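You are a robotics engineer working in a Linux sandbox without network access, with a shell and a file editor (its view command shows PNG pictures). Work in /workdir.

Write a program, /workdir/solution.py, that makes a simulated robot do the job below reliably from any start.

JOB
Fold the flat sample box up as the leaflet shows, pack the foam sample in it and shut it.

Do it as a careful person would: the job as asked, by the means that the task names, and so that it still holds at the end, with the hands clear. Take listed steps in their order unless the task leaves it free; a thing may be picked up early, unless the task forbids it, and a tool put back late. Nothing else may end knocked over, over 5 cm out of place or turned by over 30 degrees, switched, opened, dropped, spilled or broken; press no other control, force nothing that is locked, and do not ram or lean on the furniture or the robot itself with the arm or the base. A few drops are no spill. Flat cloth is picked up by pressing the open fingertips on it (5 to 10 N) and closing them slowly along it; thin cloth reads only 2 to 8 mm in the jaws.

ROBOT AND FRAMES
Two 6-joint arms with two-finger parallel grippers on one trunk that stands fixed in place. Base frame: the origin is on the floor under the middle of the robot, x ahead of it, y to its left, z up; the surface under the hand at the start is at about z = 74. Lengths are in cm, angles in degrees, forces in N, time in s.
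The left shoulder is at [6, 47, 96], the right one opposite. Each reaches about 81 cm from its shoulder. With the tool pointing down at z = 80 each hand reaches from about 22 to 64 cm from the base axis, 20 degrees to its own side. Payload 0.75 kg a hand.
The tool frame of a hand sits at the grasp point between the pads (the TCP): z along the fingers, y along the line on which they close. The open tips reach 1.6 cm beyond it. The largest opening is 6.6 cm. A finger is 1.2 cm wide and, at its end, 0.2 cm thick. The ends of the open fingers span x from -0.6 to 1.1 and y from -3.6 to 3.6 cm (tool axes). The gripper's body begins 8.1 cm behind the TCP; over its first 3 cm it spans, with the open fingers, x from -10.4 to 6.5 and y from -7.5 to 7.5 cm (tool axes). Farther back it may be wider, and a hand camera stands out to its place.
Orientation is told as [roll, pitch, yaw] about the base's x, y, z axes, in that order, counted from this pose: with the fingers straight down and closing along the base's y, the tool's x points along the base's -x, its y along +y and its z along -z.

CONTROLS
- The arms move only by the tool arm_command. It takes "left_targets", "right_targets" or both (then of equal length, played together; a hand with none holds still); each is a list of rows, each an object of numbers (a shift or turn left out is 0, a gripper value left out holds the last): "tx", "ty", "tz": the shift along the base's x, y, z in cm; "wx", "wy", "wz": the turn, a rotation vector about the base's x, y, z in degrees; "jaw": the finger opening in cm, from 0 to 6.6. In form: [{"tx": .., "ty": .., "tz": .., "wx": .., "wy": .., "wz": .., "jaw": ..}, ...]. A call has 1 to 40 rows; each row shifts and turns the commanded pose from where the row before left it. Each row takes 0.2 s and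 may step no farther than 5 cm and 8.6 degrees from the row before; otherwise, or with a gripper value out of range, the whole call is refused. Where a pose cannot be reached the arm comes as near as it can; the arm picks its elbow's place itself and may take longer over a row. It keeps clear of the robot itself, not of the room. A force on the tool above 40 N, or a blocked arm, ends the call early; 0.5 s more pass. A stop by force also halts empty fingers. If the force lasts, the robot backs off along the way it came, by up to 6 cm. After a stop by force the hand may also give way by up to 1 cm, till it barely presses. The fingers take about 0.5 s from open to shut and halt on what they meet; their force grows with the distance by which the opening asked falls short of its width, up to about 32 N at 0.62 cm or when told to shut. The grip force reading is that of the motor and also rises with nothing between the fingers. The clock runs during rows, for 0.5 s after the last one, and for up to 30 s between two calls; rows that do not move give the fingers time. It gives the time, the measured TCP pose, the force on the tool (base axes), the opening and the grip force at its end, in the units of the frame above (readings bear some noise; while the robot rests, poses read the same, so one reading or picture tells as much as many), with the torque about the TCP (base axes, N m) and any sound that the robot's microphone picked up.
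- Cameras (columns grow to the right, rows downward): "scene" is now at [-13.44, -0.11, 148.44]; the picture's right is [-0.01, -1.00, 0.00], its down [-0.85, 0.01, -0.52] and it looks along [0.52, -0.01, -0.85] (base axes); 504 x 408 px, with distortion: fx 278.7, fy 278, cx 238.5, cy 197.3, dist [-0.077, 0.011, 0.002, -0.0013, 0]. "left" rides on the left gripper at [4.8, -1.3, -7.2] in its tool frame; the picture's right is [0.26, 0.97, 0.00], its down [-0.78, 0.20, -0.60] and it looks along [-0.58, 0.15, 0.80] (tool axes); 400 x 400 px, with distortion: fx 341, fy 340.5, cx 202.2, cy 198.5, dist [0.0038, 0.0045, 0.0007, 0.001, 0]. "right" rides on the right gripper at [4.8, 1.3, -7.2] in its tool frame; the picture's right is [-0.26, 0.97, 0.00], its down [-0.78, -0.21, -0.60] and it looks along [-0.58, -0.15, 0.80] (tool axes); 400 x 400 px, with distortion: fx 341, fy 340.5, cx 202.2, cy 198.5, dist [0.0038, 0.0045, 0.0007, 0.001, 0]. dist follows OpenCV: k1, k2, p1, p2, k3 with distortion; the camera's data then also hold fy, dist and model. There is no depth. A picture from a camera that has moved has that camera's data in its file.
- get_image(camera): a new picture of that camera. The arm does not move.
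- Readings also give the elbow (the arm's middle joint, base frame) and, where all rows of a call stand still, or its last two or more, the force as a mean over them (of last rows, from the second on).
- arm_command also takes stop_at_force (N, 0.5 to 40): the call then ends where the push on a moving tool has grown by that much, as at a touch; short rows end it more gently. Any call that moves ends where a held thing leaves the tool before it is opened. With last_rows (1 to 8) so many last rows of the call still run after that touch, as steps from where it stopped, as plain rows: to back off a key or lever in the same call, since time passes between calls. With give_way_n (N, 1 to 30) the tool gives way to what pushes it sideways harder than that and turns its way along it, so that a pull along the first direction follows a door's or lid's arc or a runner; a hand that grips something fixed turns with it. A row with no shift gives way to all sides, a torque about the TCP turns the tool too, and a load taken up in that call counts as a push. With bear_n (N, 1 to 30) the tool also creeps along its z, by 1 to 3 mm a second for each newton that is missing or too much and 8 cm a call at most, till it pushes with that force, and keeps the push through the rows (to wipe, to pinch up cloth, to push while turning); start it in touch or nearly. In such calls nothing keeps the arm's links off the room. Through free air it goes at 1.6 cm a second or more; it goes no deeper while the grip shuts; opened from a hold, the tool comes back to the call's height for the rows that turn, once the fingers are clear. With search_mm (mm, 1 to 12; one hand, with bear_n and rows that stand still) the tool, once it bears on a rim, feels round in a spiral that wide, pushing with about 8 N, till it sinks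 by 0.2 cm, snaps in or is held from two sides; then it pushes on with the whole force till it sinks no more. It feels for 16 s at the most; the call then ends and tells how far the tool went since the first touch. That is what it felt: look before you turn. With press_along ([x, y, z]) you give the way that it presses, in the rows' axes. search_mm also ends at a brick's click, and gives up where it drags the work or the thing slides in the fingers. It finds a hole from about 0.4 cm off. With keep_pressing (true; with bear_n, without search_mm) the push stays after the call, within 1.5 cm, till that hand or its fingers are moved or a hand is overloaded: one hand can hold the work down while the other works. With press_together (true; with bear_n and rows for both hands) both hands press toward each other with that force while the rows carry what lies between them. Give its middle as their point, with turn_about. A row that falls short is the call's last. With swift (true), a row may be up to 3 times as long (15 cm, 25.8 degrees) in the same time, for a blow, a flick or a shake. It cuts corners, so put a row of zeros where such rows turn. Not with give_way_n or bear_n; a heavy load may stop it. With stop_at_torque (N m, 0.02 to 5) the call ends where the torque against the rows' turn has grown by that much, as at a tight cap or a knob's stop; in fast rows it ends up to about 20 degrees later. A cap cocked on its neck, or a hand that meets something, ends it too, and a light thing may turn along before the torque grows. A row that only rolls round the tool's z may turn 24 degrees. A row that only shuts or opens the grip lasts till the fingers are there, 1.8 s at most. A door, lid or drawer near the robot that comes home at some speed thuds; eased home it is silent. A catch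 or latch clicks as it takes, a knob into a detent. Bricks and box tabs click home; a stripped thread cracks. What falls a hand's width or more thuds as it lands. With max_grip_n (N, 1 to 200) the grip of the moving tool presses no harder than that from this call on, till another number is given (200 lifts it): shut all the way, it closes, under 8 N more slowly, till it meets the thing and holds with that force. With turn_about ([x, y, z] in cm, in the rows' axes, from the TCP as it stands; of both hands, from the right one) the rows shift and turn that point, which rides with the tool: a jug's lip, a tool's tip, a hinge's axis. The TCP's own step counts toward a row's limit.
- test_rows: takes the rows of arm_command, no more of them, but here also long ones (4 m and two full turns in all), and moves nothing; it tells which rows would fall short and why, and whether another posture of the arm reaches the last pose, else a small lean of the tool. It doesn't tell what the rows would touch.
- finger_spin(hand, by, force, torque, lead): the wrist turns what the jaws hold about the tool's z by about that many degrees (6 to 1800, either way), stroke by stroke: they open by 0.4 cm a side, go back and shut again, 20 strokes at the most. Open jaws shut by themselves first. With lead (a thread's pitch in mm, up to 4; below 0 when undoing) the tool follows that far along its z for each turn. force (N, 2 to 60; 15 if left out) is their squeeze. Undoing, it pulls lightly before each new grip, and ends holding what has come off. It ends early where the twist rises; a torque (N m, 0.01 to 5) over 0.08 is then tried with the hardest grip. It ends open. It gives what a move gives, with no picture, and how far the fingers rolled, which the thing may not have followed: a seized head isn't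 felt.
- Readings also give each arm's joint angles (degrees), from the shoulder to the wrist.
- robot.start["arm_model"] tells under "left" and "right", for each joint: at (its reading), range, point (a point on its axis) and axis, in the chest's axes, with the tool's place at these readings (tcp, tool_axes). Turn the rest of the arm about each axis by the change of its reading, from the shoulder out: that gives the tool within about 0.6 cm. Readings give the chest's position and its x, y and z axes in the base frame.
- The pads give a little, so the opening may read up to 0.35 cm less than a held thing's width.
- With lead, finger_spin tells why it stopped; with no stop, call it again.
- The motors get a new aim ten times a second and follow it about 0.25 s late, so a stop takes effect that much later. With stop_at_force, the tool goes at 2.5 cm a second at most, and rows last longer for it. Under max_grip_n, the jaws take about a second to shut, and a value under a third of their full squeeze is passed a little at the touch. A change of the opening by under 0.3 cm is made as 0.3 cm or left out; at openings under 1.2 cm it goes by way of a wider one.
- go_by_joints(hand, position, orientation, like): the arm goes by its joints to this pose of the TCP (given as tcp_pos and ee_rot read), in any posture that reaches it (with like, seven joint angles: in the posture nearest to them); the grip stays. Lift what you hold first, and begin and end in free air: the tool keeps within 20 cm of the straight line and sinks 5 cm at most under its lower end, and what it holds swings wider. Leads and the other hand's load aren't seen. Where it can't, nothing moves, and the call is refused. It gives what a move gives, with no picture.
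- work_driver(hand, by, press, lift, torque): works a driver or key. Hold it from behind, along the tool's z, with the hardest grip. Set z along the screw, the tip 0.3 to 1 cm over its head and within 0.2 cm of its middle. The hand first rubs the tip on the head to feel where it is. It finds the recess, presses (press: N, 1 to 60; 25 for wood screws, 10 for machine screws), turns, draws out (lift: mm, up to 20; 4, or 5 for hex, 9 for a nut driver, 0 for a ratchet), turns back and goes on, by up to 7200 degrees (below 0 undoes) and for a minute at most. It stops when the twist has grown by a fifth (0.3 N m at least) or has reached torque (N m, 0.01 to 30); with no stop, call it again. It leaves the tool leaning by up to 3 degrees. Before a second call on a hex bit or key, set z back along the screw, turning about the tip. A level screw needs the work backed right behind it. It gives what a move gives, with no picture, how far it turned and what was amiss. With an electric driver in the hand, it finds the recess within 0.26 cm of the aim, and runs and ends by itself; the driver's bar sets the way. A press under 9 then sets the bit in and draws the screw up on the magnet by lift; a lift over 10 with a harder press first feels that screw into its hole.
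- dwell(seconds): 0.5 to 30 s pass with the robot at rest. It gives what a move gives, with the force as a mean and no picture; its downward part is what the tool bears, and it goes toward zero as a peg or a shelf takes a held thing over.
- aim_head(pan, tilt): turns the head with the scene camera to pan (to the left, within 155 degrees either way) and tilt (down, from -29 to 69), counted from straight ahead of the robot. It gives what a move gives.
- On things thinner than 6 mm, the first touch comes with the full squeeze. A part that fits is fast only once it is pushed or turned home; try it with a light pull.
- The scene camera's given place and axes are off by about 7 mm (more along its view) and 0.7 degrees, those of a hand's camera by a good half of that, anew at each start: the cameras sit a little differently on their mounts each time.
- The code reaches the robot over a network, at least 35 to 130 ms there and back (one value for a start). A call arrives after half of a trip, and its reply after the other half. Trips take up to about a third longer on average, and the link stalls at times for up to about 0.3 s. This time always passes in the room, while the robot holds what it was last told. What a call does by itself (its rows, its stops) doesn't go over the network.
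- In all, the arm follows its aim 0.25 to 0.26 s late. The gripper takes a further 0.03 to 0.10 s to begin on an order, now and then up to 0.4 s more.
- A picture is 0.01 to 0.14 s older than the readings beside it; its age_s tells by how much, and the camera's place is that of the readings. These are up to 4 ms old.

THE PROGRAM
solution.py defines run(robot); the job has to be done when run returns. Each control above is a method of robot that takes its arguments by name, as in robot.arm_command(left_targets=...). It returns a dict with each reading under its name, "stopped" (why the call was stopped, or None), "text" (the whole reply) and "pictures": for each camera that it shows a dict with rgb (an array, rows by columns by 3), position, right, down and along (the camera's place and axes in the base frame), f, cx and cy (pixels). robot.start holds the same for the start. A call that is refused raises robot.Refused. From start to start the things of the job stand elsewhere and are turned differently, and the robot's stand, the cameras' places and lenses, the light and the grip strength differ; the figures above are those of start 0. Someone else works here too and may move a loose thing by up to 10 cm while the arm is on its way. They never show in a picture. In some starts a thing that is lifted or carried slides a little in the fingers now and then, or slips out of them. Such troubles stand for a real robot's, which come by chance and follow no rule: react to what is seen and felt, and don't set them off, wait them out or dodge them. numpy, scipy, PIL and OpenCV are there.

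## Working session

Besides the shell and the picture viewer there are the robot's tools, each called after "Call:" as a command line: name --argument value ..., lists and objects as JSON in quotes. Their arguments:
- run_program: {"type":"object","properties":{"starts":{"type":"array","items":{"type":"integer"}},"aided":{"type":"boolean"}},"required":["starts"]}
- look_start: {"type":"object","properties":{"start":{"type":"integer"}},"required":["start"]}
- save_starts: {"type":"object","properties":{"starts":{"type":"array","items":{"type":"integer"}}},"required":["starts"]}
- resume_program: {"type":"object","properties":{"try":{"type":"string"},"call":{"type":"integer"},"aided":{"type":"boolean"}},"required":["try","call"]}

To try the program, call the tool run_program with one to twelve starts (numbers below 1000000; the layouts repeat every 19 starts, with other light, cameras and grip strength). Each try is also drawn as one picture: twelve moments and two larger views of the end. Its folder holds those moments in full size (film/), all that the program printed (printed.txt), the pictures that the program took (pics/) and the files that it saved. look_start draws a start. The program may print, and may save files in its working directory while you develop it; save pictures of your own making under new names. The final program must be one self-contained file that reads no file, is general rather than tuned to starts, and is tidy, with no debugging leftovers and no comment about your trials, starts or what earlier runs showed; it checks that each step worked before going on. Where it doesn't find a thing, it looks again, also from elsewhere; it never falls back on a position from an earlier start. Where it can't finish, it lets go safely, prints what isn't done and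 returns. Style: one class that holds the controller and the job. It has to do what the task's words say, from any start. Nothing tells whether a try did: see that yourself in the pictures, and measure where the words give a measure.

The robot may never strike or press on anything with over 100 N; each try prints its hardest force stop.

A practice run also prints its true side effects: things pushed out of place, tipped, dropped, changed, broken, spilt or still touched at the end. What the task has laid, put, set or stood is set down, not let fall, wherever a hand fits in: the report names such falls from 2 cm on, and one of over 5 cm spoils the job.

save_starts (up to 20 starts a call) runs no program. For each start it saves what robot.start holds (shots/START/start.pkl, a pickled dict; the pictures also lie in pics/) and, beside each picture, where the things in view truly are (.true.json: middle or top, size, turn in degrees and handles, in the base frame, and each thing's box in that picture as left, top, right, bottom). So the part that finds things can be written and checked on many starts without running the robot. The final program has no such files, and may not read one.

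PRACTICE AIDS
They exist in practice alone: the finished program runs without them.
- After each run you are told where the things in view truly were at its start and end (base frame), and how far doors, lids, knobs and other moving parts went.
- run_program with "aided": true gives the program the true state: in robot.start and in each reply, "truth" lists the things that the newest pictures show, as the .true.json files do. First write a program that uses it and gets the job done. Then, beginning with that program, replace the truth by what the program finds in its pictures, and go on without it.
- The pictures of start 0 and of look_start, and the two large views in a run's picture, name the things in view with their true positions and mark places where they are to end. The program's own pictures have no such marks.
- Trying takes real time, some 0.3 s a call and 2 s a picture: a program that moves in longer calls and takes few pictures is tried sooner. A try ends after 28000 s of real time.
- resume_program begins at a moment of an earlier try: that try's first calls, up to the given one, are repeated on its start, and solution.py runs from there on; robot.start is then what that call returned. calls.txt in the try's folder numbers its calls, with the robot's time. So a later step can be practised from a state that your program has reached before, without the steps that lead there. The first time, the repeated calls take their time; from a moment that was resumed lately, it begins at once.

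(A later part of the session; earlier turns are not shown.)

```bash
cd /workdir && cat src/d_hand.py
```

```text
    # ------------------------------------------------------------------ ways: lists of (pose, jaw) in the box's frame

    def crease(self, name, along, folds=None):
        """A frame on this panel's crease: x leads on from its parent, z is the way it folds."""
        parent, at, way, _ = PANELS[name]
        at = (at[0], along) if way[0] else (along, at[1])
        T = pose((*at, CARD / 2), (0, 0, np.degrees(np.arctan2(way[1], way[0]))))
        return self.panel_poses(np.eye(4), {**self.fold, **(folds or {})})[parent] @ T

    @staticmethod
    def stance(at, point, across, jaw=OPEN, finger=0):
        """(pose, jaw) with the tool pointing this way and its jaws closing along across.

        With finger 0 the spot midway between the fingertips is at the given place; with 1 or -1
        the inner edge of the fingertip on that side of across.
        """
        y = unit(across)
        z = unit(point - y * (y @ point))
        T = np.eye(4)
        T[:3, :3] = np.transpose([np.cross(y, z), y, z])
        T[:3, 3] = np.asarray(at, float) - T[:3, :3] @ (TIP + [0, finger * jaw / 2, 0])
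        return T, jaw

    def chisel(self, u, z, tilt=5, lean=0, jaw=OPEN):
        """In a crease's frame: the outer finger's tip at (u, z), its face sloping outward by tilt."""
        point = (-sin(tilt) * cos(lean), -sin(lean), -cos(tilt) * cos(lean))
        return self.stance((u, 0, z + 0.48 * abs(sin(lean))), point, (cos(tilt), 0, -sin(tilt)), jaw, 1)

    def holding_way(self, h, at, height=CARD, lean=32, yaw=0, jaw=OPEN):
        """Both fingertips come down on this spot, with the tool leaning to its own side."""
        point, turn = (0, -SIGN[h] * sin(lean), -cos(lean)), spin(2, yaw)
        jaw = 0.5 if height == CARD and len(self.standing_walls()) > 1 else jaw
        return [self.stance((*at, height + 0.48 * sin(lean) + z), turn @ point, turn[:, 0], jaw)
                for z in (max(8 - height, 4), 1, 0)]

    def pinching_way(self, wall, along, heights=(8, 2.3), jaw=4, lean=0):
        """The jaws come down astride a standing wall."""
        if wall == 'front':
            return [self.stance((along, -8.8, z), (sin(lean), 0, -cos(lean)), (0, -1, 0), jaw) for z in heights]
        x = PANELS[wall][1][0] * (1 + 0.24 * cos(self.fold[wall]))
        return [self.stance((x, along, z), (0, sin(lean), -cos(lean)), (1, 0, 0), jaw) for z in heights]

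    @staticmethod
    def tipped(wall, angle):
        """The box tipped up by this side wall, about the crease across from it."""
        x = PANELS[wall][1][0]
        return pose((-x, 0, 0), (0, -np.sign(x) * angle, 0)) @ pose((x, 0, 0))

    def tipping_way(self, wall, along, lean, angles, slant=0):
        """The jaws take a side wall, slanting it in by so much to gain room, and tip the floor up by it."""
        way = self.pinching_way(wall, along, jaw=4 + slant / 10, lean=lean)
        return (within(self.tipped(SIDES[wall == SIDES[0]], -slant), way)
                + [(self.tipped(wall, a) @ way[-1][0], 0) for a in angles])

    def prying_way(self, name, along, bite=1.5, tilt=6, yaw=0):
        """A fingertip comes down beside a flat side's edge, bears on it, takes it up in an arc and leaves it."""
        table = -CARD / 2
        spots = [(SIDE + 0.8, z) for z in (7, 0.6, table)]
        spots += [((SIDE - bite) * cos(a), table + SIDE * sin(a)) for a in (0, 10, 20, 30, 40)]
        spots.append((SIDE + 0.8, spots[-1][1]))
        T, jaw = self.chisel(0, 0, tilt)
        return within(self.crease(name, along), [(pose((u, 0, z), (0, 0, yaw)) @ T, jaw) for u, z in spots])

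    def sweeping_way(self, h, name, along, angles):
        """The outer finger's face takes a side by its edge through these angles, then its tip pushes it over."""
        lean, way = 20 * SIGN[h] * PANELS[name][2][0], []
        for a in angles:
            if a <= 90:
                u, z = SIDE * cos(a) - sin(5) - 0.3 * cos(a), max(SIDE * sin(a) - 1.1, 0.1)
            else:
                u, z = (SIDE - 1.1) * cos(a) + CARD / 2, (SIDE - 1.1) * sin(a) - cos(a) * CARD / 2
            way.append(self.chisel(u, z, 5 * np.clip((130 - a) / 40, 0, 1), lean * np.clip((a - 30) / 60, 0, 1)))
        return within(self.crease(name, along), way)

    def rolling_way(self, name, angles, jaw=0, depth=1.5, folds=None):
        """The jaws straddle the end of an ear or a wing and go round its crease with it.

        On a wing they slant away from the crease, to keep the inner finger off the lid.
        """
        parent, at, way, outline = PANELS[name]
        along, slant = (29.3, 20) if name in WINGS else (np.sign(at[0]) * 14.44, 0)
        inward = np.mean(outline, 0) - ((at[0], along) if way[0] else (along, at[1]))
        point = np.array([-sin(slant), np.sign(way[0] * inward[1] - way[1] * inward[0]) * cos(slant), 0])
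        frame = self.crease(name, along, folds if name in WINGS else {parent: 88})
        grip, _ = self.stance((3.5 + slant / 40, 0, 0) + depth * point, point, (0, 0, 1))
        return [(frame @ pose(turn=(0, -a, 0)) @ grip, jaw) for a in angles]

    @staticmethod
    def inner_spot(front, inner, reach):
        """In the front crease's frame: a spot on the outer face of the inner wall, folded so far from the front wall."""
        return (5.25 * heading(front) + 0.5 * heading(front + min(0.8 * inner, 95)) + reach * heading(front + inner)
                + CARD / 2 * heading(front + inner - 90))[::2]

    def lifting_way(self):
        """A finger slips under the inner wall of the tipped box, lifts the front wall by it and draws back."""
        spots = [(12, 5), (11.8, 0.65), (9.6, 0.65)]
        spots += [self.inner_spot(front, 8, 3.6) for front in (10, 25, 40, 55, 70, 88, 65, 40, 22)]
        return within(self.crease('front', LIFT), [self.chisel(*p, 50) for p in spots + [(17, 4)]])

    def tucking_way(self):
        """One finger backs the front wall while the other takes the inner wall over its top and down inside."""
        way = []
        for front, inner in ((26, 0), (48, 0), (70, 0), (88, 5), (90, 25), (90, 45), (88, 62), (85, 76), (83, 90),
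                             (84, 105), (85, 120), (86, 135), (87, 150)):
            spot = self.inner_spot(front, max(inner, min(self.fold['inner'], 105)), 4.2)
            u, z = spot - 3.5 * heading(front)[::2] - (CARD / 2, 0)
            tilt = np.clip(np.degrees(np.arctan2(z, -u)) if z > 0 else 0, 0, 55)
            jaw = min(np.hypot(u, max(z, 0)) + 0.3, 6.4, (spot[1] - 1) / max(sin(tilt), 0.01))
            way.append(self.chisel(*(spot + jaw * heading(-tilt)[::2]), tilt, 0, jaw))
        way.insert(0, (pose((4, 0, 0)) @ way[0][0], way[0][1]))
        return within(self.crease('front', PINCH), way) + self.pinching_way('front', PINCH, [1.1], 0)

    def latching_way(self, y=-8.5):
        """One fingertip of the left hand comes down on the top of the doubled wall, near its end."""
        point, across = np.array([sin(4), -sin(24), -cos(24)]), (cos(4), 0, sin(4))
        return [self.stance((-7.5, y, z), point, across, 3.5, 1) for z in (9, 6.6, 5.5)]

    def flap_way(self, states, jaw=0, reach=1.5):
        """The jaws on the lid's flap, for each of these folds of (back wall, lid, flap)."""
        return within(self.crease('back', 0), [
            self.stance(5.15 * heading(back) + 17.15 * heading(back + lid) + reach * heading(back + lid + flap),
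                        -heading(back + lid + flap), heading(back + lid + flap - 90), jaw) for back, lid, flap in states])

    def dressing_way(self):
        """The fingertips push each back ear in, lest the back wall jam on one that stands out."""
        spots = [(6, 12.5, 9), (6, 12, 3), (6, 7.8, 3), (6, 12, 3), (-6, 12, 3), (-6, 7.8, 3), (-6, 12, 3), (-6, 12.5, 9)]
        return [self.stance(at, (0, -sin(10), -cos(10)), (0, 1, 0), 0) for at in spots]

    def slipping_way(self):
        """A finger waits at the end of the flat lid's flap and goes under it; the jaws grip it."""
        way = within(self.crease('back', 0), [self.chisel(u, z, 50) for u, z in ((28, 5), (28, 0.65), (23.5, 0.65))])
        return way + self.flap_way([(5, 3, 32)], 3) + self.flap_way([(5, 3, 32)])

    def raising_way(self):
        """The jaws on the flap stand the back wall up, then bend the lid."""
        return self.flap_way([(30, 10, 10), (60, 10, 5), (80, 8, 2), (92, 3, 0), (60, 30, 0), (40, 55, 0), (27, 73, -5)])

    def pushing_way(self, states):
        """The left fingertips behind the lid, for each (back wall, lid, reach along the lid or down the wall, gap)."""
        way = []
        for back, lid, reach, gap in states:
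            slope, side = back + lid * (reach > 0), np.interp(back + lid, (125, 150), (40, 55))
            gap += CARD / 2 + 0.48 * abs(cos(slope - side))
            way.append(self.stance(5.15 * heading(back) + reach * heading(slope) + gap * heading(slope - 90),
                                   -heading(side), (0, 1, 0), 3))
        return within(self.crease('back', 0), way)

    def standing_way(self, back, lid):
        """The left hand catches the lid from beneath, lifts it, slides down it and pushes the back wall upright."""
        states = [(back, lid, 21, 0), (back, lid, 19.3, 3), (back, lid, 15.8, 1.8)] if back + lid < 75 else [(44, 36, 12, 2.5)]
        states += [(a / 2 + 2, a / 2 - 2, 15.3, 0) for a in (35, 50, 65, 80) if a > back + lid + 5]
        return self.pushing_way(states + [(44, 36, 8, 0), (46, 34, 1.5, 0)] + [(b, 34, -1.1, 0) for b in (58, 72, 86)])

    def tilting_way(self):
        """The left fingertips climb from the back wall onto the lid and tilt it, so that the wings go in."""
        return self.pushing_way([(87, 34, -1.1, 0), (87, 34, -0.3, 0), (89, 36, 0.8, 0.15), (90, 42, 2, 0), (90, 50, 4, 0),
                                 (90, 56, 6, 0), (90, 63, 7, 0)])

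    def cornering_way(self, states):
        """The right hand astride the edge between lid and flap, for each (lid, lean, jaw, gap).

        One fingertip lies on the lid; the other bends the flap in as the jaws close.
        """
        return within(self.crease('back', 0), [
            self.stance(5.15 * heading(90) + 14.15 * heading(90 + lid) + CARD / 2 * heading(lid) + gap * heading(75 + lean),
                        -heading(90 + lean), heading(lean), jaw, 1) for lid, lean, jaw, gap in states])

    def foam_way(self, heights, jaw=OPEN, lean=0):
        """In the foam's frame: the jaws across its width."""
        return [self.stance((0, 0, z + 0.48 * abs(sin(lean))), (sin(lean), 0, -cos(lean)), (0, 1, 0), jaw) for z in heights]

    # ------------------------------------------------------------------ handling

    def placed(self, h, way, frame=None):
        """A way as one in the room, with the hand's fingers swapped if so chosen."""
        swap = pose((2 * TIP[0], 0, 0), (0, 0, 180)) if self.flip[h] else np.eye(4)
        return [((self.box if frame is None else frame) @ T @ swap, jaw) for T, jaw in way]

    def joints(self, h, way, frame=None):
        return self.ik(h, [T for T, _ in self.placed(h, way, frame)])

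    def scope(self, h, way, frame=None, other=None):
        """How much room this way leaves to the joints and round the arm."""
        q = self.joints(h, way, frame)
        leeway = self.leeway(h, q) / 3
        return min(leeway, self.room(h, q, max(jaw for _, jaw in way), other)) if leeway > 0 else leeway

    def merit(self, h, way, frame=None, then=(), other=None):
        """The scope of this way and then of the other hand's ways; this hand's better order of fingers is chosen."""
        merits, kept = [], self.flip[OTHER[h]]
        for self.flip[h] in (0, 1):
            merit = self.scope(h, way, frame, other)
            for theirs in then:
                if merit > max(merits, default=-np.inf):
                    merit = min(merit, self.merit(OTHER[h], theirs, frame, other=self.joints(h, way[-1:], frame)[0]))
            merits.append(merit)
        self.flip.update({h: int(np.argmax(merits)), OTHER[h]: kept})
        return max(merits)

    def approach(self, h, way, frame=None, then=()):
        """Travels to the start of a way."""
        if self.merit(h, way, frame, then) < 0:
            raise Stuck(f'the {h} hand has no room')
        self.travel(h, self.joints(h, way[:1], frame)[0], way[0][1])

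    def go(self, h, way, step=1.5, frame=None, **options):
        self.move(h, self.placed(h, way, frame), step, **options)

    def look(self, free=None, hand=None):
        """Looks where the box is and how the free folds (name: range) stand; if it fits badly, also from other guesses."""
        free, box, fold, fits = free or {}, self.box, self.fold, []
        guesses = [{}] + [{name: low + f * (high - low) for name, (low, high) in free.items()} for f in (0.2, 0.4, 0.7, 0.9) if free]
        for _ in range(2):
            views = [self.snap(camera) for camera in ('scene', hand) if camera]
            for guess in guesses:
                self.box, self.fold = box, {**fold, **guess}
                good, bad = self.track(views, free)
                if good > 60 and bad < 0.35 * good:
                    fits.append((good - 2 * bad - 15 * bool(guess), -len(fits), self.box, self.fold))
                    if bad < 0.12 * good:
                        break
            if fits:
                self.box, self.fold = max(fits)[2:]
                return views[0]
        self.box, self.fold = box, fold
        raise Stuck('the box does not look as it should')

    def check_place(self):
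        """Looks again, with a hand about to touch the box, whether it still lies where it did."""
        before = place_of(self.box)
        self.look()
        if np.abs((place_of(self.box) - before) / (2, 2, 6)).max() > 1:
            raise Stuck('the box has moved')

    def hold(self, h, way, then=(), push=1.4):
        """Holds the box down along a holding way."""
        self.approach(h, way, then=then)
        self.check_place()
        self.go(h, way[:2], 2.5)
        self.settle(h)
        self.pressing[h] = 0
        self.go(h, way[2:3], 0.6)
        self.pressing[h] = push
        self.play(h, [(self.goal[h], self.jaw[h])])

    def pinch(self, h, way, then=()):
        """Takes hold of a wall along a pinching way."""
        self.approach(h, way, then=then)
        self.check_place()
        self.go(h, way[:2])
        self.settle(h)
        self.go(h, [(way[1][0], 0)])

    def lift_off(self, h, by=7):
        """Lets go and draws the hand straight up."""
        self.pressing.pop(h, None)
        T, jaw = self.fk(h, self.goal[h]), self.jaw[h] or 3
        self.move(h, [(T, jaw), (pose((0, 0, by)) @ T, jaw)], 2.5, max_grip_n=200)

    def go_home(self, *hands):
        """Draws these hands, or both, back; one that is hemmed in waits for the other."""
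        hands = hands or HANDS
        for i, h in enumerate(hands + hands[:-1]):
            try:
                if np.abs(self.goal[h] - self.home(h)).max() > 5:
                    self.travel(h, self.home(h))
            except Stuck:
                if i >= len(hands) - 1:
                    raise

    def pry(self, h, name, along):
        """Lifts a side that lies on the table by pressing a fingertip on its edge, until it stays ajar."""
        start = self.box[:2, 3]
        for bite, tilt, yaw, aside in ((1.5, 6, 22, 0), (1.5, 5, -22, 0.7), (1.7, 8, 22, -0.7), (1.2, 5, -22, 0)) * 2:
            ways = (self.prying_way(name, along + aside, bite, tilt, y) for y in (yaw, -yaw))
            way = next((way for way in ways if self.scope(h, way[1:]) > 1.5), self.prying_way(name, along, bite))
            self.go(h, way[1:2])
            self.settle(h)
            self.pressing[h] = 0.4
            self.go(h, way[2:4], 0.5)
            self.pressing[h] = 0
            way = within(pose((0, 0, -self.miss(h)[2] - 0.15)), way)
            self.go(h, way[3:4])
            del self.pressing[h]
            self.go(h, way[4:-1], 1)
            self.go(h, way[-1:])
            self.fold[name] = AJAR
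            self.look({name: (0, 40)}, h)
            if self.fold[name] >= AJAR:
                return
            if np.linalg.norm(self.box[:2, 3] - start) > 1.5:
                break
        raise Stuck(f'the {name} does not come up')

    def roll(self, h, name, over, seconds):
        """Bends an ear or a wing over so far that it springs back to stand square; a wing with the lid held high."""
        start, away = self.fold[name], -7 if name in WINGS else -3
        way = self.rolling_way(name, np.linspace(start, over, 16), folds=AIRY)
        leave = self.rolling_way(name, [90], 2.7, away, AIRY)
        self.approach(h, self.rolling_way(name, [start], 3.5, away) + way[::3] + way[10:11] + leave)
        self.go(h, self.rolling_way(name, [start], 3.5))
        self.settle(h)
        self.go(h, self.rolling_way(name, [start]))
        if name in WINGS:
            lifts = [{k: self.fold[k] + f * (AIRY[k] - self.fold[k]) for k in AIRY} for f in (0.3, 0.6)]
            way = [self.rolling_way(name, [start], folds=folds)[0] for folds in lifts] + way
            self.fold.update(AIRY)
        self.go(h, way)
        self.dwell(seconds)
        self.fold[name] = 0.55 * over
        self.bends[name] += 1
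        self.go(h, self.rolling_way(name, np.linspace(over, 90, 7)) + self.rolling_way(name, [90], 2.7) + leave)

    # ------------------------------------------------------------------ making room

    def shape(self, folds=None, tipped=np.eye(4)):
        """Points on the card in the box's frame, as it is or with these folds or tipped."""
        return self.edge_points(tipped, {**self.fold, **(folds or {})})[0][::3]

    def rate(self, place, tasks, shape):
        """How much room the box's shape and these tasks (hand, way, the other hand's ways) have at this place."""
        box = level(place)
        points = carry(box, shape)
        raised = (points[:, 2] > TABLE + 1.8) & (points[:, 2] < PLATFORM[1] + 1)
        bearing = rectangle(15, 17) if min(self.fold[name] for name in EARS) > 70 else rectangle(8, 8)
        worst = min(self.leaflet_gap(points).min() + 1, (points[raised, 0] - PLATFORM[0]).min(initial=99) + 1,
                    self.on_table(carry(box, np.c_[bearing, [0] * 4])).min() + 1, AMPLE)
        for h, way, then in tasks:
            worst = min(worst, self.merit(h, way, box, then, other=False))
        return worst

    def shun(self, place):
        """How much less this place is liked for what went wrong near it."""
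        return sum(max(0, 1 - np.linalg.norm((place - other) * YARDSTICK) / 6) for other in self.mishaps)

    def best_place(self, tasks, seed, shape, turning=True):
        """The place near this seed that suits the tasks best, and its rating."""
        free = 3 if turning else 2

        def score(x):
            place = np.r_[x, seed[free:]]
            return self.rate(place, tasks, shape) - self.shun(place) - 0.015 * np.linalg.norm((place - BENCH) * YARDSTICK)

        value, x = climb(score, seed[:free], (2.5, 5, 8)[:free], 3)
        return np.r_[x, seed[free:]], value

    def arrange(self, options, *swept):
        """Brings the box where one of these options (key: tasks) and the shapes that it sweeps have room.

        Clears the foam out of the way and gives that option's key.
        """
        for _ in range(8):
            here, shape, turning = place_of(self.box), np.concatenate([self.shape(), *swept]), bool(self.standing_walls())
            ratings = {key: self.rate(here, tasks, shape) for key, tasks in options.items()}
            key, place = max(ratings, key=ratings.get), here
            if ratings[key] - self.shun(here) < ENOUGH:
                seeds = [here, *itertools.product((30, 35, 40), (-9, 0, 9), (0, 15, 35) if turning else here[2:])]
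                starts = sorted(itertools.product(options, seeds), key=lambda s: -self.rate(s[1], options[s[0]], shape))
                best = ratings[key] - self.shun(here) + 0.4
                for i, (option, seed) in enumerate(starts[:14]):
                    if i >= 3 and best > ENOUGH - 0.2:
                        break
                    found, value = self.best_place(options[option], seed, shape, turning)
                    if value > best:
                        best, key, place = value, option, found
            if self.foam_in_way(place, options[key]):
                self.park_foam(np.r_[self.zone(place, options[key]), self.later_zone()])
            elif place is not here:
                self.drag(place)
            elif ratings[key] > 0.3:
                return key
            else:
                break
        raise Stuck('there is no room to work')

    def standing_walls(self):
        return [wall for wall in ('far side', 'near side', 'front') if self.fold[wall] > 72]

    def grazes(self, T):
        """Whether the gripper's body comes near the card at this pose in the box's frame, either way round."""
        body = np.r_[BODY, BODY * (-1, 1, 1, 1)]
        return (np.linalg.norm(carry(T, body[:, None, :3]) - self.shape(), axis=-1) - body[:, 3:]).min() < 1.5

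    def drag(self, place):
        """Slides the box to or toward this place: by a wall that stands or, without turning it, by pressing on it."""
        here, back, walls = place_of(self.box), inverse(self.box), self.standing_walls()
        grips = {(h, wall, along, lean): self.pinching_way(wall, along, lean=lean)
                 for h, wall, along, lean in itertools.product(HANDS, walls, (0, 5, -5), (0, 20, -20))}
        grips = {key: way for key, way in grips.items() if not self.grazes(way[-1][0])}
        for h, y, lean, yaw in itertools.product(HANDS, (4, 0) if walls else (4, 11, 0), (30, 12, -15), (0, -35, 35)):
            grips[h, 'floor', y, lean, yaw] = self.holding_way(h, (0, y * SIGN[h]), CARD, lean, yaw)
        choices = []
        for slide, turn in ((1, 1), (0.6, 1), (0.3, 1), (0, 1), (0.6, 0.6), (0.3, 0.3), (1, 0), (0.6, 0), (0.3, 0)):
            step = (place - here) * (slide, slide, turn)
            gain = 1 - np.linalg.norm(here + step - place) / np.linalg.norm(here - place)
            stations = [back @ level(here + f * step) for f in (0.25, 0.5, 0.75, 1)]
            room = min(self.rate(here + f * step, [], self.shape()) + 1 for f in (0.5, 1))
            for key, way in grips.items():
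                h, pinched = key[0], key[1] in walls
                if gain < 0.02 or pinched != (turn > 0):
                    continue
                worth = gain - 1.5 * self.bad_grips.count(key)
                if not pinched:
                    # Fingertips that press dig in unless they trail, the more so as they go away from their shoulder.
                    ahead = (self.box @ way[-1][0])[:2, 2] + 0.4 * unit(here[:2] - self.links[h][0][:2])
                    worth -= 3 * max(0, unit(step[:2]) @ ahead)
                if worth + 2.2 > max(choices, default=[-np.inf])[0]:
                    way = way + [(B @ way[-1][0], 0 if pinched else way[-1][1]) for B in stations] + within(stations[-1], way[:1])
                    choices.append((min(self.merit(h, way), room, 2.2) + worth, -len(choices), key, way, stations[-1]))
        if not choices:
            raise Stuck('the box cannot be moved')
        _, _, key, way, shift = max(choices)
        h, start, aim = key[0], self.box, self.box @ shift
        if key[1] in walls:
            self.pinch(h, way)
        else:
            self.hold(h, way, push=0.8)
        self.bad_grips.append(key)
        self.go(h, way[-5:-1], 1)
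        self.move(h, [(pose(self.miss(h) * (1, 1, 0)) @ self.fk(h, self.goal[h]), self.jaw[h])])
        self.box = aim
        self.lift_off(h)
        self.go_home()
        self.take_stock()
        if np.linalg.norm((self.box - aim)[:2, 3]) < 1 + np.linalg.norm((start - aim)[:2, 3]) / 2:
            self.bad_grips.pop()

    def zone(self, place, tasks):
        """Discs (x, y, radius) that the box sweeps on its way to this place and the hands in these tasks."""
        here, shape = place_of(self.box), self.shape()
        discs = [np.c_[carry(level(here + f * (place - here)), shape)[:, :2], np.zeros(len(shape))]
                 for f in np.linspace(0, 1, 7)]
        for h, way, then in tasks:
            for hand, each in [(h, way)] + [(OTHER[h], theirs) for theirs in then]:
                self.merit(hand, each, level(place), other=False)
                centres, radii = self.balls(hand, self.joints(hand, each, level(place)), OPEN)
                radii = np.broadcast_to(radii, centres.shape[:2])
                low = centres[..., 2] - radii < TABLE + FOAM[2] + 1
                discs.append(np.c_[centres[low][:, :2], radii[low]])
        return np.concatenate(discs)

    @staticmethod
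    def foam_gap(foam, discs):
        local = (discs[:, :2] - foam[:2, 3]) @ foam[:2, :2]
        return (np.linalg.norm(np.maximum(np.abs(local) - np.divide(FOAM[:2], 2), 0), axis=1) - discs[:, 2]).min()

    def foam_in_way(self, place, tasks):
        return self.foam is not None and not self.packed and self.foam_gap(self.foam, self.zone(place, tasks)) < 1

    def later_zone(self):
        """The zone that the front wall will take up where it is best folded."""
        tasks = self.front_tasks()
        return self.zone(self.best_place(tasks, BENCH + (2, 0, 5), self.shape())[0], tasks)

    def park_foam(self, zone):
        """Sets the foam down, within easy reach if it can, where it is out of this zone."""
        corners, spots = np.c_[rectangle(FOAM[0], FOAM[1] + 3), [0] * 4], []
        for place in itertools.product(range(26, 66, 3), range(-50, 20, 3), range(0, 360, 45)):
            foam = level(place)
            room = min(self.on_table(carry(foam, corners)).min() + 2, self.leaflet_gap(carry(foam, corners)).min())
            if room > 2:
                spots.append((min(room, self.foam_gap(foam, zone), 7) - 0.02 * np.linalg.norm(foam[:3] - self.foam[:3]), place))
        targets = [level(place) for room, place in sorted(spots, reverse=True) if room > 0.5]
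        handy = (T for T in targets if self.merit('right', self.foam_way((8, 0.6)), T) > 3)
        self.carry_foam(itertools.chain(itertools.islice(handy, 30), targets), 0)

    def carrying_way(self, start, target, turn, lean):
        """In the room: the foam goes over the box from one pose to the other, turning by so much."""
        points, change = self.edge_points(self.box, self.fold)[0], np.r_[(target - start)[:2, 3], turn]
        stations = place_of(start) + np.linspace(0, 1, 9)[:, None] * change
        near = np.linalg.norm(points[:, None, :2] - stations[:, :2], axis=-1).min(1) < 8
        over = self.foam_way([points[near, 2].max(initial=TABLE) - TABLE + 2.1], 0, lean)
        return [within(level(station), over)[0] for station in stations]

    def plan_carry(self, targets):
        """The first of these poses to which a hand can bring the foam with ease, or else the best: (pose, hand, lean, turn)."""
        grips = [(h, lean) for lean in (0, 20, -20, 35, -35) for h in HANDS[::-1]
                 if self.merit(h, self.foam_way((8, 0.6), lean=lean), self.foam) > 0.8]
        best, plan = 0.8, None
        for target in itertools.islice(targets, 60):
            short = place_of(inverse(self.foam) @ target)[2]
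            for (h, lean), turn in itertools.product(grips, (short, short - 360 * np.sign(short))):
                down = self.foam_way((8, 0.6), lean=lean)
                way = within(self.foam, down) + self.carrying_way(self.foam, target, turn, lean) + within(target, down)
                if (merit := self.merit(h, way, np.eye(4))) > best:
                    best, plan, flip = merit, (target, h, lean, turn), self.flip[h]
                if best > ENOUGH:
                    return plan
        if plan is None:
            raise Stuck('no hand can carry the foam')
        self.flip[plan[1]] = flip
        return plan

    def carry_foam(self, targets, floor):
        """Picks the foam up and sets it down, at this height, at one of these poses."""
        target, h, lean, turn = self.plan_carry(targets)

        def reach(frame, height, jaw, step=1.5, **options):
            self.go(h, self.foam_way([height], jaw, lean), step, frame, **options)

        self.travel(h, self.joints(h, self.foam_way([8], OPEN, lean), self.foam)[0], OPEN)
        seen = self.fit_foam(self.snap(h), self.foam) if self.foam_stayed() else None
        if seen is None:
            raise Stuck('the foam is not where it was')
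        start = seen @ pose(turn=(0, 0, 180 * ((inverse(self.foam) @ seen)[0, 0] < 0)))
        way = self.carrying_way(start, target, turn + place_of(inverse(start) @ self.foam)[2], lean)
        reach(start, 4.2, OPEN)
        self.settle(h)
        reach(start, 0.6, OPEN, 1)
        reach(start, 0.6, 0, max_grip_n=4)
        self.dwell(2.5)
        if self.reading[f'{h}_opening'] < 2.5:
            raise Stuck('the jaws missed the foam')
        self.foam = None
        self.carrying.add(h)
        self.go(h, way[:1], 1.5, np.eye(4))
        if self.reading[f'{h}_opening'] < 2.5:
            raise Stuck('the foam has slipped from the jaws')
        self.go(h, way[1:], 2.5, np.eye(4))
        reach(target, 0.6 + floor, 0)
        self.settle(h)
        self.carrying.clear()
        reach(target, 0.6 + floor, OPEN, max_grip_n=200)
        reach(target, 9, OPEN)
        self.foam = target
        self.go_home()
        self.take_stock()

    def foam_stayed(self):
        """Looks whether the foam is still there; a hand that hides it leaves the answer to its own camera."""
        seen = self.find_foam(self.snap('scene'))
        return seen is None or np.linalg.norm((seen - self.foam)[:3, 3]) < 2
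```

```bash
cd /workdir && cat src/c_eye.py
```

```text
    # ------------------------------------------------------------------ the card's shape

    def cut_edges(self):
        """Samples along the outlines of all panels, with their outward directions."""
        points, normals, owners = [], [], []
        self.sides = np.zeros((len(NAMES), 7, 3))
        for k, name in enumerate(NAMES):
            outline = np.array(PANELS[name][3], float)
            for i, (a, b) in enumerate(zip(outline, np.roll(outline, -1, 0))):
                length, out = np.linalg.norm(b - a), unit([b[1] - a[1], a[0] - b[0]])
                self.sides[k, i] = *out, -out @ a
                for f in np.linspace(0.3, length - 0.3, int(length / 0.55)) / length:
                    p = a + f * (b - a)
                    if not (p[1] < -19.8 and 3.2 < abs(p[0]) < 7.4):    # the tabs
                        points.append((*p, CARD / 2))
                        normals.append((*out, 0))
                        owners.append(k)
        self.samples, self.normals, self.owners = np.array(points), np.array(normals), np.array(owners)

    @staticmethod
    def panel_poses(box, fold):
        """For each panel, the pose that takes it from the flat card to where it is."""
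        poses = {}
        for name, (parent, at, way, _) in PANELS.items():
            if parent is None:
                poses[name] = box
                continue
            crease = np.array([*at, CARD / 2])
            T = pose(turn=fold[name] * np.array([way[1], -way[0], 0]))
            T[:3, 3] = crease - T[:3, :3] @ crease
            poses[name] = poses[parent] @ T
        return poses

    def edge_points(self, box, fold):
        """The samples in the room, their outward directions and their panels' normals."""
        T = np.array(list(self.panel_poses(box, fold).values()))[self.owners]
        return (np.einsum('nij,nj->ni', T[:, :3, :3], self.samples) + T[:, :3, 3],
                np.einsum('nij,nj->ni', T[:, :3, :3], self.normals), T[:, :3, 2])

    def hits(self, box, fold, eye, points):
        """For the rays from the eye through these points: at how many times that distance each panel is met."""
        back = inverse(np.array(list(self.panel_poses(box, fold).values())))
        origin = back[:, :3, :3] @ eye + back[:, :3, 3]
        ray = (points - eye) @ np.swapaxes(back[:, :3, :3], 1, 2)
        far = (CARD / 2 - origin[:, None, 2]) / np.where(ray[..., 2] == 0, 1e-9, ray[..., 2])
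        met = origin[:, None] + far[..., None] * ray
        met[..., 2] = 1
        within = (met @ np.swapaxes(self.sides, 1, 2)).max(-1) <= 0
        return np.where(within & (far > 0), far, np.inf).T

    # ------------------------------------------------------------------ cameras

    def snap(self, camera):
        view = dict(self.robot.get_image(camera=camera)['pictures'][camera], name=camera)
        if camera in HANDS:
            view['q'], view['jaw'] = self.q[camera].copy(), self.reading[f'{camera}_opening']
        return self.develop(view)

    @staticmethod
    def hand_camera(h, mount):
        """A hand camera's pose in its tool's frame."""
        s = SIGN[h]
        T = pose((4.81, -1.29 * s, -7.17))
        T[:3, :3] = Rotation.from_matrix(np.transpose([(0.2558 * s, 0.9667, 0), (-0.776, 0.2053 * s, -0.5964),
                                                       (-0.5765, 0.1528 * s, 0.8027)])).as_matrix()
        return T @ pose(mount[3:], mount[:3])

    def camera(self, view, mount=None, offset=None):
        """The true pose of the camera that took this view."""
        name = view['name']
        mount = self.mount[name] if mount is None else mount
        if name in HANDS:
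            q = view['q'] + (self.offset[name] if offset is None else offset)
            return self.fk(name, q) @ self.hand_camera(name, mount)
        axes = np.transpose([view['right'], view['down'], view['along']])
        return pose(view['position'], turn_of(axes)) @ pose(mount[3:], mount[:3])

    @staticmethod
    def project(view, eye, points):
        """Pixels of these points; those far outside the lens's field come out as nan."""
        p = (np.asarray(points, float) - eye[:3, 3]) @ eye[:3, :3]
        depth = np.where(p[..., 2] > 0.6 * np.hypot(p[..., 0], p[..., 1]), p[..., 2], np.nan)
        x, y = p[..., 0] / depth, p[..., 1] / depth
        k1, k2, p1, p2, k3 = view['dist']
        r = x * x + y * y
        return np.stack([view['f'] * (x * k + 2 * p1 * x * y + p2 * (r + 2 * x * x)) + view['cx'],
                         view['fy'] * (y * k + p1 * (r + 2 * y * y) + 2 * p2 * x * y) + view['cy']], -1)

    @staticmethod
    def sample(image, pixels):
        """The image's values at these pixels (a grid of them); nan outside it."""
        pixels = np.nan_to_num(pixels, nan=-9).astype(np.float32)
        return cv2.remap(image, pixels[..., 0], pixels[..., 1], cv2.INTER_LINEAR, borderValue=(np.nan,) * 3)

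    def palette(self, name, rgb):
        """The colours in which this camera shows the card, the table and grey things, by all its pictures so far."""
        smooth = cv2.blur(rgb, (5, 5))[::2, ::2].reshape(-1, 3)
        counts = np.histogram2d(*np.log(smooth[:, ::2] / smooth[:, 1:2]).T, 121, [(-0.605, 0.605)] * 2)[0]
        counts = self.hues[name] = self.hues.get(name, 0) + cv2.GaussianBlur(counts, (0, 0), 2)
        best = (-np.inf,)
        for saturation in np.arange(0.55, 1.3, 0.1):
            cells = np.round(100 * saturation * np.log(COLOURS[:, ::2])).astype(int) + 60
            fit = sum(np.log(counts[i - 15:i + 16, j - 15:j + 16] + 3) for i, j in cells)
            if fit.max() > best[0]:
                best = fit.max(), cells + np.unravel_index(fit.argmax(), fit.shape) - 15
        grid, colours = np.indices(counts.shape).reshape(2, -1).T, []
        for cell in best[1]:
            weights = (counts.ravel() + 1) * np.exp(-((grid - cell) ** 2).sum(1) / 32)
            red, blue = (weights @ grid / weights.sum() - 60) / 100
            colours.append(np.exp([red, 0, blue]))
        return np.array(colours)

    def develop(self, view):
        """Adds to a view the images that the searches work on."""
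        rgb = cv2.GaussianBlur(view['rgb'].astype(np.float32), (0, 0), 0.6) + 1
        colours = self.palette(view['name'], rgb)
        parts = np.float32(rgb @ inverse(colours))
        card, table, grey = np.clip((parts + (0, 0, 6)) / (rgb[..., 1:2] + 6), 0, 1).transpose(2, 0, 1)
        light = rgb[..., 1] / np.percentile(rgb[..., 1], 70)
        kind = card - table * np.clip((light - 0.27) / 0.1, 0, 1)
        redness = (parts[..., 0] - parts[..., 1]) / np.percentile(rgb[..., 1], 70)
        view.update(cues=np.float32(np.dstack([kind, redness, light])), grey=np.float32(grey), blue=rgb[..., 2])
        return view

    def plan_view(self, view, image, height=0.0):
        """The image laid on a level plane: rows are x from 0, columns y from -70, two to the cm."""
        return np.nan_to_num(self.sample(image, self.project(view, self.camera(view), PLAN + (0, 0, height))))

    @staticmethod
    def match(plan, areas, yaws):
        """Where a pattern of (weight, outline, border) lies best on a plan view: its score and its pose."""
        size = int(2 * max(np.linalg.norm(outline, axis=1).max() + border for _, outline, border in areas)) + 2
        plan, best = np.pad(np.float32(plan), size), (-np.inf,)
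        for yaw in yaws:
            pattern = np.zeros((2 * size + 1,) * 2, np.float32)
            for weight, outline, border in areas:
                corners = [np.int32(16 * (size + 2 * np.array(outline) @ spin(2, yaw)[:2, :2].T))[:, ::-1]]
                cv2.fillPoly(pattern, corners, weight, shift=4)
                if border:
                    cv2.polylines(pattern, corners, True, weight, int(4 * border), shift=4)
            _, score, _, (column, row) = cv2.minMaxLoc(cv2.matchTemplate(plan, pattern, cv2.TM_CCORR))
            best = max(best, (score / np.abs(pattern).sum(), *PLAN[row, column, :2], yaw))
        return best[0], level(best[1:])

    # ------------------------------------------------------------------ finding things

    def find_table(self, view):
        """The pose of the table's middle and that of the middle of the leaflet's foot."""
        kind, grey = self.plan_view(view, view['cues'][..., 0]), self.plan_view(view, view['grey'])
        eye = self.camera(view)[:3, 3]
        shown = PLAN[..., 0] > eye[0] + (PLATFORM[0] - eye[0]) * (eye[2] - TABLE) / (eye[2] - PLATFORM[1])
        top = (np.abs(kind) > 0.5) & (grey < 0.5)
        bright = self.plan_view(view, view['cues'][..., 2]) > 0.65
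        _, table = self.match(shown * np.where(top, 1, -0.5 * bright), [(1, rectangle(*TABLE_TOP), 0)], np.arange(-70, 71, 1.5))
        foot = [(1, rectangle(3, LEAFLET[0] + 6) - (1, 0), 0), (-1, rectangle(2, LEAFLET[0]) + (1, 0), 0)]
        within = (np.abs(carry(inverse(table), PLAN)[..., :2]) < np.subtract(TABLE_TOP, 6) / 2).all(-1)
        score, leaflet = self.match(top - 1.0 * (bright & within & (grey > 0.5)), foot,
                                    turn_of(table)[2] + np.arange(-30, 31))
        return table, leaflet if score > 0.55 else None

    def find_box(self, view):
        """The pose of the box, with its folds as they were last known, in a scene view; or None."""
        guess = level((35, 10, 0)) if self.box is None else self.box
        eye, outlines = self.camera(view)[:3, 3], []
        for name, T in self.panel_poses(guess, self.fold).items():
            ray = carry(T, np.c_[PANELS[name][3], np.zeros(len(PANELS[name][3]))]) - eye
            outlines.append(carry(inverse(guess), eye + ray * (TABLE - eye[2]) / ray[:, 2:])[:, :2])
        yaws = np.arange(0, 360, 3) if self.box is None else turn_of(guess)[2] + np.arange(-48, 49, 3)
        score, box = self.match(self.plan_view(view, view['cues'][..., 0]),
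                                [(-1, o, 2.5) for o in outlines] + [(1, o, 0) for o in outlines], yaws)
        return box if score > 0.33 else None

    def find_foam(self, view):
        """The rough pose of the foam in a scene view, or None."""
        kind = self.plan_view(view, view['cues'][..., 0], 2.5)
        blue = self.plan_view(view, view['blue'], 2.5)
        white = (np.abs(kind) < 0.5) & (blue > 1.35 * np.median(blue[kind < -0.6]))
        white &= self.on_table(PLAN) > 1
        outline = rectangle(*FOAM[:2])
        plan = 2.0 * white - 1
        if self.leaflet is not None:
            ahead, aside, _ = carry(inverse(self.leaflet), PLAN).transpose(2, 0, 1)
            plan[(ahead > -2) & (np.abs(aside) < LEAFLET[0] / 2 + 2)] = 0
        score, foam = self.match(plan, [(-1, outline, 2), (1, outline, 0)], np.arange(0, 180, 6))
        return self.fit_foam(view, foam) if score > 0.55 else None

    def fit_foam(self, view, foam):
        """The foam's pose near this one: its upper faces are white and nothing beyond its outline is."""
        eye = self.camera(view)
        length, width, height, base, ridge = FOAM
        tops = [np.c_[rectangle(length, width), [base] * 4],
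                np.c_[rectangle(length, ridge) + (0, (width - ridge) / 2), [height] * 4]]
        blocks = [np.r_[top, top * (1, 1, 0)] for top in tops]
        tops[0][:, 1] = np.minimum(tops[0][:, 1], width / 2 - 2 * ridge)
        around = self.project(view, eye, carry(foam, blocks[0] * (1.5, 2, 1.5)))
        around = np.clip(around[np.isfinite(around).all(1)], 0, view['rgb'].shape[1::-1])
        if len(around) < 4 or np.ptp(around, axis=0).min() < 10:
            return None
        corner, step = around.min(0), np.ptp(around, axis=0).max() / 150
        blue = self.sample(view['blue'], corner + step * np.dstack(np.meshgrid(*[np.arange(150)] * 2)))
        white = np.clip((blue / np.nanpercentile(blue, 95) - 0.66) / 0.2, 0, 1)
        covered = np.isnan(blue) | (blue < 0.25 * np.nanpercentile(blue, 95))
        white, dark = np.where(covered, 0.3, [white, 1 - white])

        def mask(T, solids):
            image = np.zeros((150, 150), np.uint8)
            for solid in solids:
                pixels = np.nan_to_num(self.project(view, eye, carry(T, solid)) - corner) / step
                cv2.fillConvexPoly(image, cv2.convexHull(np.int32(16 * pixels)), 255, cv2.LINE_AA, 4)
            return image / 255

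        def score(x):
            T = foam @ pose((*x[:2], 0), (0, 0, x[2]))
            return -(dark * mask(T, tops) + white * (1 - mask(T, blocks))).sum() / (1 + mask(T, blocks).sum())

        _, x = max((climb(score, (0, 0, yaw), (0.8, 0.8, 6), 5) for yaw in (0, 180)), key=lambda fit: fit[0])
        found = foam @ pose((*x[:2], 0), (0, 0, x[2]))
        shown = mask(found, tops)
        return found if (white * shown).sum() > 0.55 * shown.sum() > 300 and np.abs(x[:2]).max() < 2.5 else None

    def on_table(self, points):
        """How far these points lie within the table's edges."""
        return (np.divide(TABLE_TOP, 2) - np.abs(carry(inverse(self.table), points)[..., :2])).min(-1)

    # ------------------------------------------------------------------ following the folds

    def profiles(self, view, eye, box, fold, offsets):
        """Looks across each edge sample that should show in this view, at these offsets from it.

        Gives the samples' numbers, the pixels looked at, and for each of these how much it looks like that edge:
        below zero where the wrong things lie on its two sides, zero where an arm covers it.
        """
        points, outward, normals = self.edge_points(box, fold)
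        ray = points - eye[:3, 3]
        distance = np.linalg.norm(ray, axis=1, keepdims=True)
        across = unit(np.cross(ray, np.cross(normals, outward)))
        across *= np.sign((across * outward).sum(1, keepdims=True) + 1e-9)
        gap = across * np.maximum(1.3 * distance / view['f'], 0.2)
        met = self.hits(box, fold, eye[:3, 3], np.r_[points - gap, points + gap]).reshape(2, len(points), -1)
        first, depth = met.argmin(2), met.min(2)
        faces = np.array([T[:3, 2] for T in self.panel_poses(box, fold).values()])[first]
        upward = -faces[..., 2] * np.sign((faces * ray).sum(-1))
        rim, contrast = np.isinf(depth[1]), upward[0] - upward[1]
        backed = self.table is None or self.on_table(points + ray * (TABLE - points[:, 2:]) / ray[:, 2:]) > 1.5
        shown = np.flatnonzero((first[0] == self.owners) & np.isfinite(depth[0]) & np.where(rim, backed, np.abs(contrast) > 0.35))
        if not len(shown):
            return shown, np.zeros((0, len(offsets), 2)), np.zeros((0, len(offsets)))
        line = points[shown, None] + across[shown, None] * np.array(offsets)[:, None]
        pixels = [self.project(view, eye, line + s * gap[shown, None]) for s in (-1, 1)]
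        (kind, red, light), (kind_out, red_out, light_out) = (np.moveaxis(self.sample(view['cues'], p), -1, 0) for p in pixels)
        rim, brighter = rim[shown, None], np.sign(contrast[shown, None])
        kinds = np.minimum(kind, np.where(rim, -kind_out, kind_out))
        step = np.where(rim, (red - red_out) / 1.2, brighter * (light - light_out) / 0.3 - 0.2)
        return shown, np.mean(pixels, 0), np.nan_to_num(np.where(kinds > 0.1, step, np.minimum(kinds, 0)))

    def agreement(self, views, box, fold, slack):
        """For each edge sample in these views, how well it is borne out within the slack: from -1 to 1."""
        return np.concatenate([np.clip(2 * self.profiles(view, self.camera(view), box, fold, (-slack, 0, slack))[2].max(1),
                                       -1, 1) for view in views])

    def refine(self, views, free, reach, expected):
        """Moves the box and its free folds so that their edges meet those found within reach in the views."""
        offsets, matches = np.linspace(-reach, reach, 21), []
        for view in views:
            eye = self.camera(view)
            shown, pixels, likeness = self.profiles(view, eye, self.box, self.fold, offsets)
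            peak = likeness.max(1, keepdims=True)
            near = np.abs(offsets - offsets[likeness.argmax(1), None]) < 0.5
            weights = near * np.maximum(likeness - 0.7 * peak, 0) + 1e-9
            found = (peak[:, 0] > 0.35) & (weights[:, [0, -1]].max(1) < 0.2 * peak[:, 0]) & np.isfinite(pixels).all((1, 2))
            targets = (weights[..., None] * pixels).sum(1) / weights.sum(1, keepdims=True)
            span = pixels[:, -1] - pixels[:, 0]
            scale = 2 * reach * span / (span * span).sum(1, keepdims=True)
            matches.append((view, eye, shown[found], targets[found], scale[found]))
        count = 3 + len(free)
        start = np.r_[place_of(self.box), [self.fold[name] for name in free], np.zeros(6 * len(views))]
        centre = np.r_[start[:3], expected, start[count:]]
        spread = np.r_[2, 2, 8, [12] * len(free), *[([0.4] * 3 + [0.15] * 3) if v['name'] in HANDS else [0.01] * 6 for v in views]]

        def errors(x):
            points = self.edge_points(level(x[:3]), {**self.fold, **dict(zip(free, x[3:]))})[0]
            out = [(x - centre) / spread]
            for (view, eye, shown, targets, scale), slip in zip(matches, x[count:].reshape(-1, 6)):
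                e = ((self.project(view, eye @ pose(slip[3:], slip[:3]), points[shown]) - targets) * scale).sum(1)
                out.append(np.nan_to_num(4 * e / (1 + (4 * e / reach) ** 2) ** 0.35))
            return np.concatenate(out)

        fit = least_squares(errors, start, x_scale=spread, max_nfev=5, diff_step=None)
        self.box = level(fit.x[:3])
        self.fold.update(zip(free, fit.x[3:]))

    def track(self, views, free):
        """Fits the box's pose and the free folds (name: range) to these views; tells whether they bear it out."""
        expected = [self.fold[name] for name in free]
        found = self.find_box(views[0]) if views[0]['name'] == 'scene' else None
        if found is not None and (self.agreement(views[:1], found, self.fold, 0.7).sum()
                                  > self.agreement(views[:1], self.box, self.fold, 0.7).sum() + 15):
            self.box = found
        self.refine(views[:1], {}, 1.3, [])
        for (name, (low, high)), usual in zip(free.items(), expected):
            self.fold[name] = max([usual, *np.arange(low, high + 1, 4)], key=lambda a: self.agreement(
                views, self.box, {**self.fold, name: a}, 0.15).sum() - 4 * np.tanh(abs(a - usual) / 20))
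        for reach in (1.3, 0.7):
            self.refine(views, free, reach, expected)
        marks = self.agreement(views[:1], self.box, self.fold, 0.4)
        return (marks > 0.5).sum(), (marks < -0.5).sum()

    # ------------------------------------------------------------------ the flat card as a target

    def outline_edges(self, view, eye, points, outward, reach):
        """Where the card meets the table within reach (pixels) of these points, along the outline's normals."""
        at = self.project(view, eye, points)
        along = unit(self.project(view, eye, points + 0.01 * np.cross([0, 0, 1], outward)) - at)
        normal = along[:, ::-1] * [-1, 1]
        steps = np.arange(-reach - 3, reach + 3.01, 0.5)
        red = self.sample(view['cues'][..., 1], at[:, None] + steps[:, None] * normal[:, None])
        drop = np.where((red[:, :-12] > 0.3) & (red[:, 12:] < -0.25), red[:, 4:-8] - red[:, 8:-4], -1)
        first = np.nan_to_num(drop, nan=-1).argmax(1)
        ramp = np.take_along_axis(red, first[:, None] + np.arange(13), 1)
        with np.errstate(all='ignore'):
            share = np.clip((ramp - ramp[:, -1:]) / (ramp[:, :1] - ramp[:, -1:]), 0, 1)
        edge = steps[first] + (share.sum(1) - 0.5) / 2
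        found = (drop[np.arange(len(first)), first] > 0.2) & np.isfinite(edge)
        return points[found], (at + edge[:, None] * normal)[found], normal[found]

    def flat_outline(self):
        """The samples on the outline of the flat card as a whole, on its upper face."""
        flat = dict.fromkeys(NAMES, 0.0)
        beyond = self.hits(np.eye(4), flat, np.array([0, 0, 99.0]), self.samples + 0.4 * self.normals)
        free = np.isinf(beyond).all(1)
        return self.samples[free] + [0, 0, CARD / 2], self.normals[free]

    def sight_flat(self, view, reaches):
        """The camera's pose in the flat card's frame and a matrix that weighs errors in it, or None."""
        guess = inverse(self.box) @ self.camera(view)
        outline = self.flat_outline()
        x, prior = np.zeros(6), np.diag(1 / np.array([3.5, 3.5, 3.5, 1, 1, 1]) ** 2)
        for reach in reaches:
            points, pixels, normals = self.outline_edges(view, guess @ pose(x[3:], x[:3]), *outline, reach)
            if len(points) < 20:
                return None

            def errors(x):
                return ((self.project(view, guess @ pose(x[3:], x[:3]), points) - pixels) * normals).sum(1)

            for i in range(3):
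                e = errors(x)
                J = np.transpose([(errors(x + 0.001 * d) - e) / 0.001 for d in np.eye(6)])
                weight = 0.25 / (e ** 2 + max(reach / 4 / (1 + i), 0.4) ** 2)
                known = J.T @ (J * weight[:, None])
                x -= np.linalg.solve(known + prior, J.T @ (weight * e) + prior @ x)
        if np.mean(np.abs(e) < 1) < 0.8:
            return None
        spread = inverse(known + 1e-4 * np.eye(6)) + np.diag([0.12] * 3 + [0.06] * 3) ** 2
        return guess @ pose(x[3:], x[:3]), np.linalg.cholesky(inverse(spread)).T

    # ------------------------------------------------------------------ calibration

    @staticmethod
    def finger_outline():
        """Points on the outline of the open fingers as their camera sees them, in tool axes."""
        points = [(x, 3.3, 1.6) for x in np.linspace(-0.04, 0.63, 5)]
        points += [(-0.184 - 0.35 * d, 3.3 + 0.091 * d, 1.6 - d) for d in np.linspace(0.3, 3, 7)]
        points += [(0.776 + 0.222 * d, 3.497 + 0.373 * d, 1.6 - d) for d in np.linspace(0.3, 1.7, 5)]
        return np.r_[points, np.multiply(points, [1, -1, 1])]

    def finger_distances(self, h):
        """For each pixel, its distance from the outline of what stayed dark in all of this hand's views."""
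        light = cv2.GaussianBlur(self.backdrop[h], (0, 0), 0.8)
        dark = cv2.morphologyEx((light < 0.45 * np.median(light[:200])).astype(np.uint8), cv2.MORPH_OPEN, np.ones((3, 3)))
        _, labels, stats, _ = cv2.connectedComponentsWithStats(dark)
        dark = (stats[:, 4] > 4000)[labels] & (labels > 0)
        return np.where(dark, 0.5 - distance_transform_edt(dark), distance_transform_edt(~dark) - 0.5)

    def add_sighting(self, view, place):
        """Uses a view of the flat card, lying at its place of this number, for the calibration."""
        name = view['name']
        if name in HANDS and view['jaw'] > OPEN - 0.05:
            self.backdrop[name] = np.maximum(self.backdrop.get(name, 0), view['rgb'].max(2))
        sighting = self.sight_flat(view, (40, 25, 15, 8, 4, 3, 3) if name in HANDS else (8, 4, 3, 2))
        if sighting is not None:
            self.sightings.append((view, place, *sighting))
        return sighting is not None

    def calibrate(self):
        """Fits the cameras' mounts, the joints' offsets and the card's places to all sightings."""
        places = sorted({s[1] for s in self.sightings})
        views = {s[0]['name']: s[0] for s in self.sightings}
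        fingers = {h: self.finger_distances(h) for h in self.backdrop if h in views}
        outline = self.finger_outline()
        joints, hand, head = [1.2, 1.2, 1.2, 3, 3, 3], [0.25] * 3 + [0.33] * 3, [0.6] * 3 + [0.6, 0.6, 1]

        def unpack(x):
            cards = {p: pose((*c[:2], TABLE), (0, 0, c[2])) for p, c in zip(places, x[30:].reshape(-1, 3))}
            return dict(zip(HANDS + ('scene',), x[12:30].reshape(3, 6))), dict(zip(HANDS, x[:12].reshape(2, 6))), cards

        def errors(x):
            mounts, offsets, cards = unpack(x)
            out = [x[:30] / np.r_[joints, joints, hand, hand, head]]
            for view, place, seen, weight in self.sightings:
                D = inverse(cards[place] @ seen) @ self.camera(view, mounts[view['name']], offsets.get(view['name']))
                e = weight @ np.r_[np.degrees(cv2.Rodrigues(D[:3, :3])[0][:, 0]), D[:3, 3]]
                out.append(e / (1 + e @ e / 25) ** 0.25)
            for h, distances in fingers.items():
                pixels = self.project(views[h], self.hand_camera(h, mounts[h]), outline)
                e = map_coordinates(distances, np.nan_to_num(pixels).T[::-1], order=1, mode='nearest')
                out.append(0.3 * e / (1 + e * e) ** 0.25)
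            return np.concatenate(out)

        cards = {place: self.camera(view) @ inverse(seen) for view, place, seen, _ in self.sightings[::-1]}
        x = np.concatenate([*self.offset.values(), *self.mount.values(),
                            *[(*cards[p][:2, 3], turn_of(cards[p])[2]) for p in places]])
        fit = least_squares(errors, x, max_nfev=12, ftol=1e-3)
        self.mount, offsets, cards = unpack(fit.x)
        for h in HANDS:
            self.goal[h] = self.goal[h] + offsets[h] - self.offset[h]
        self.offset, self.box = offsets, cards[places[-1]]
        return fit

    def lookouts(self, h):
        """Joint angles from which this hand has a good view of the flat card's outline."""
        rng, found = np.random.default_rng(0), []
        outline = carry(self.box, self.flat_outline()[0])
        outline = outline[outline[:, 0] > PLATFORM[0] + 3]
        view = dict(f=1, fy=1, cx=0, cy=0, dist=np.zeros(5))
        for _ in range(1500):
            at = carry(self.box, rng.uniform((-14, -28, 8), (14, 22, 20)))
            lean = rng.uniform(-25, 25, 2) - (15 * SIGN[h], 0)
            q = self.ik(h, pose(at, (*lean, 0)) @ pose(turn=(0, 0, rng.uniform(-180, 180))) @ pose(turn=(0, 180, 0)))
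            if self.leeway(h, q) < 10:
                continue
            u, v = self.project(view, self.fk(h, q) @ self.hand_camera(h, self.mount[h]), outline).T
            seen = outline[(np.maximum(np.abs(u), np.abs(v)) < 0.55) & ((v < -0.3) | (np.abs(u) < 0.2)), :2]
            if len(seen) > 50 and np.linalg.eigvalsh(np.cov(seen.T))[0] > 8 and self.room(h, q, transit=True) > 4:
                found.append(q)
        return np.array(found)

    def survey(self, h, place, count):
        """Looks at the flat card with this hand from poses that differ as much as may be."""
        choices = self.lookouts(h)
        if not len(choices):
            return
        weights = np.array([1.5, 1.5, 1, 1, 1, 0.35])
        taken = [s[0]['q'] for s in self.sightings if s[0]['name'] == h]
        picks = []
        for _ in range(count):
            if taken + picks:
                apart = np.linalg.norm((choices[:, None] - np.array(taken + picks)) * weights, axis=-1).min(1)
            else:
                apart = self.fk(h, choices)[:, 2, 3]
            picks.append(choices[apart.argmax()])
        while picks:
            q = picks.pop(int(np.argmin(np.linalg.norm(np.array(picks) - self.goal[h], axis=1))))
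            self.travel(h, q, OPEN)
            if self.add_sighting(self.snap(h), place):
                self.calibrate()
```

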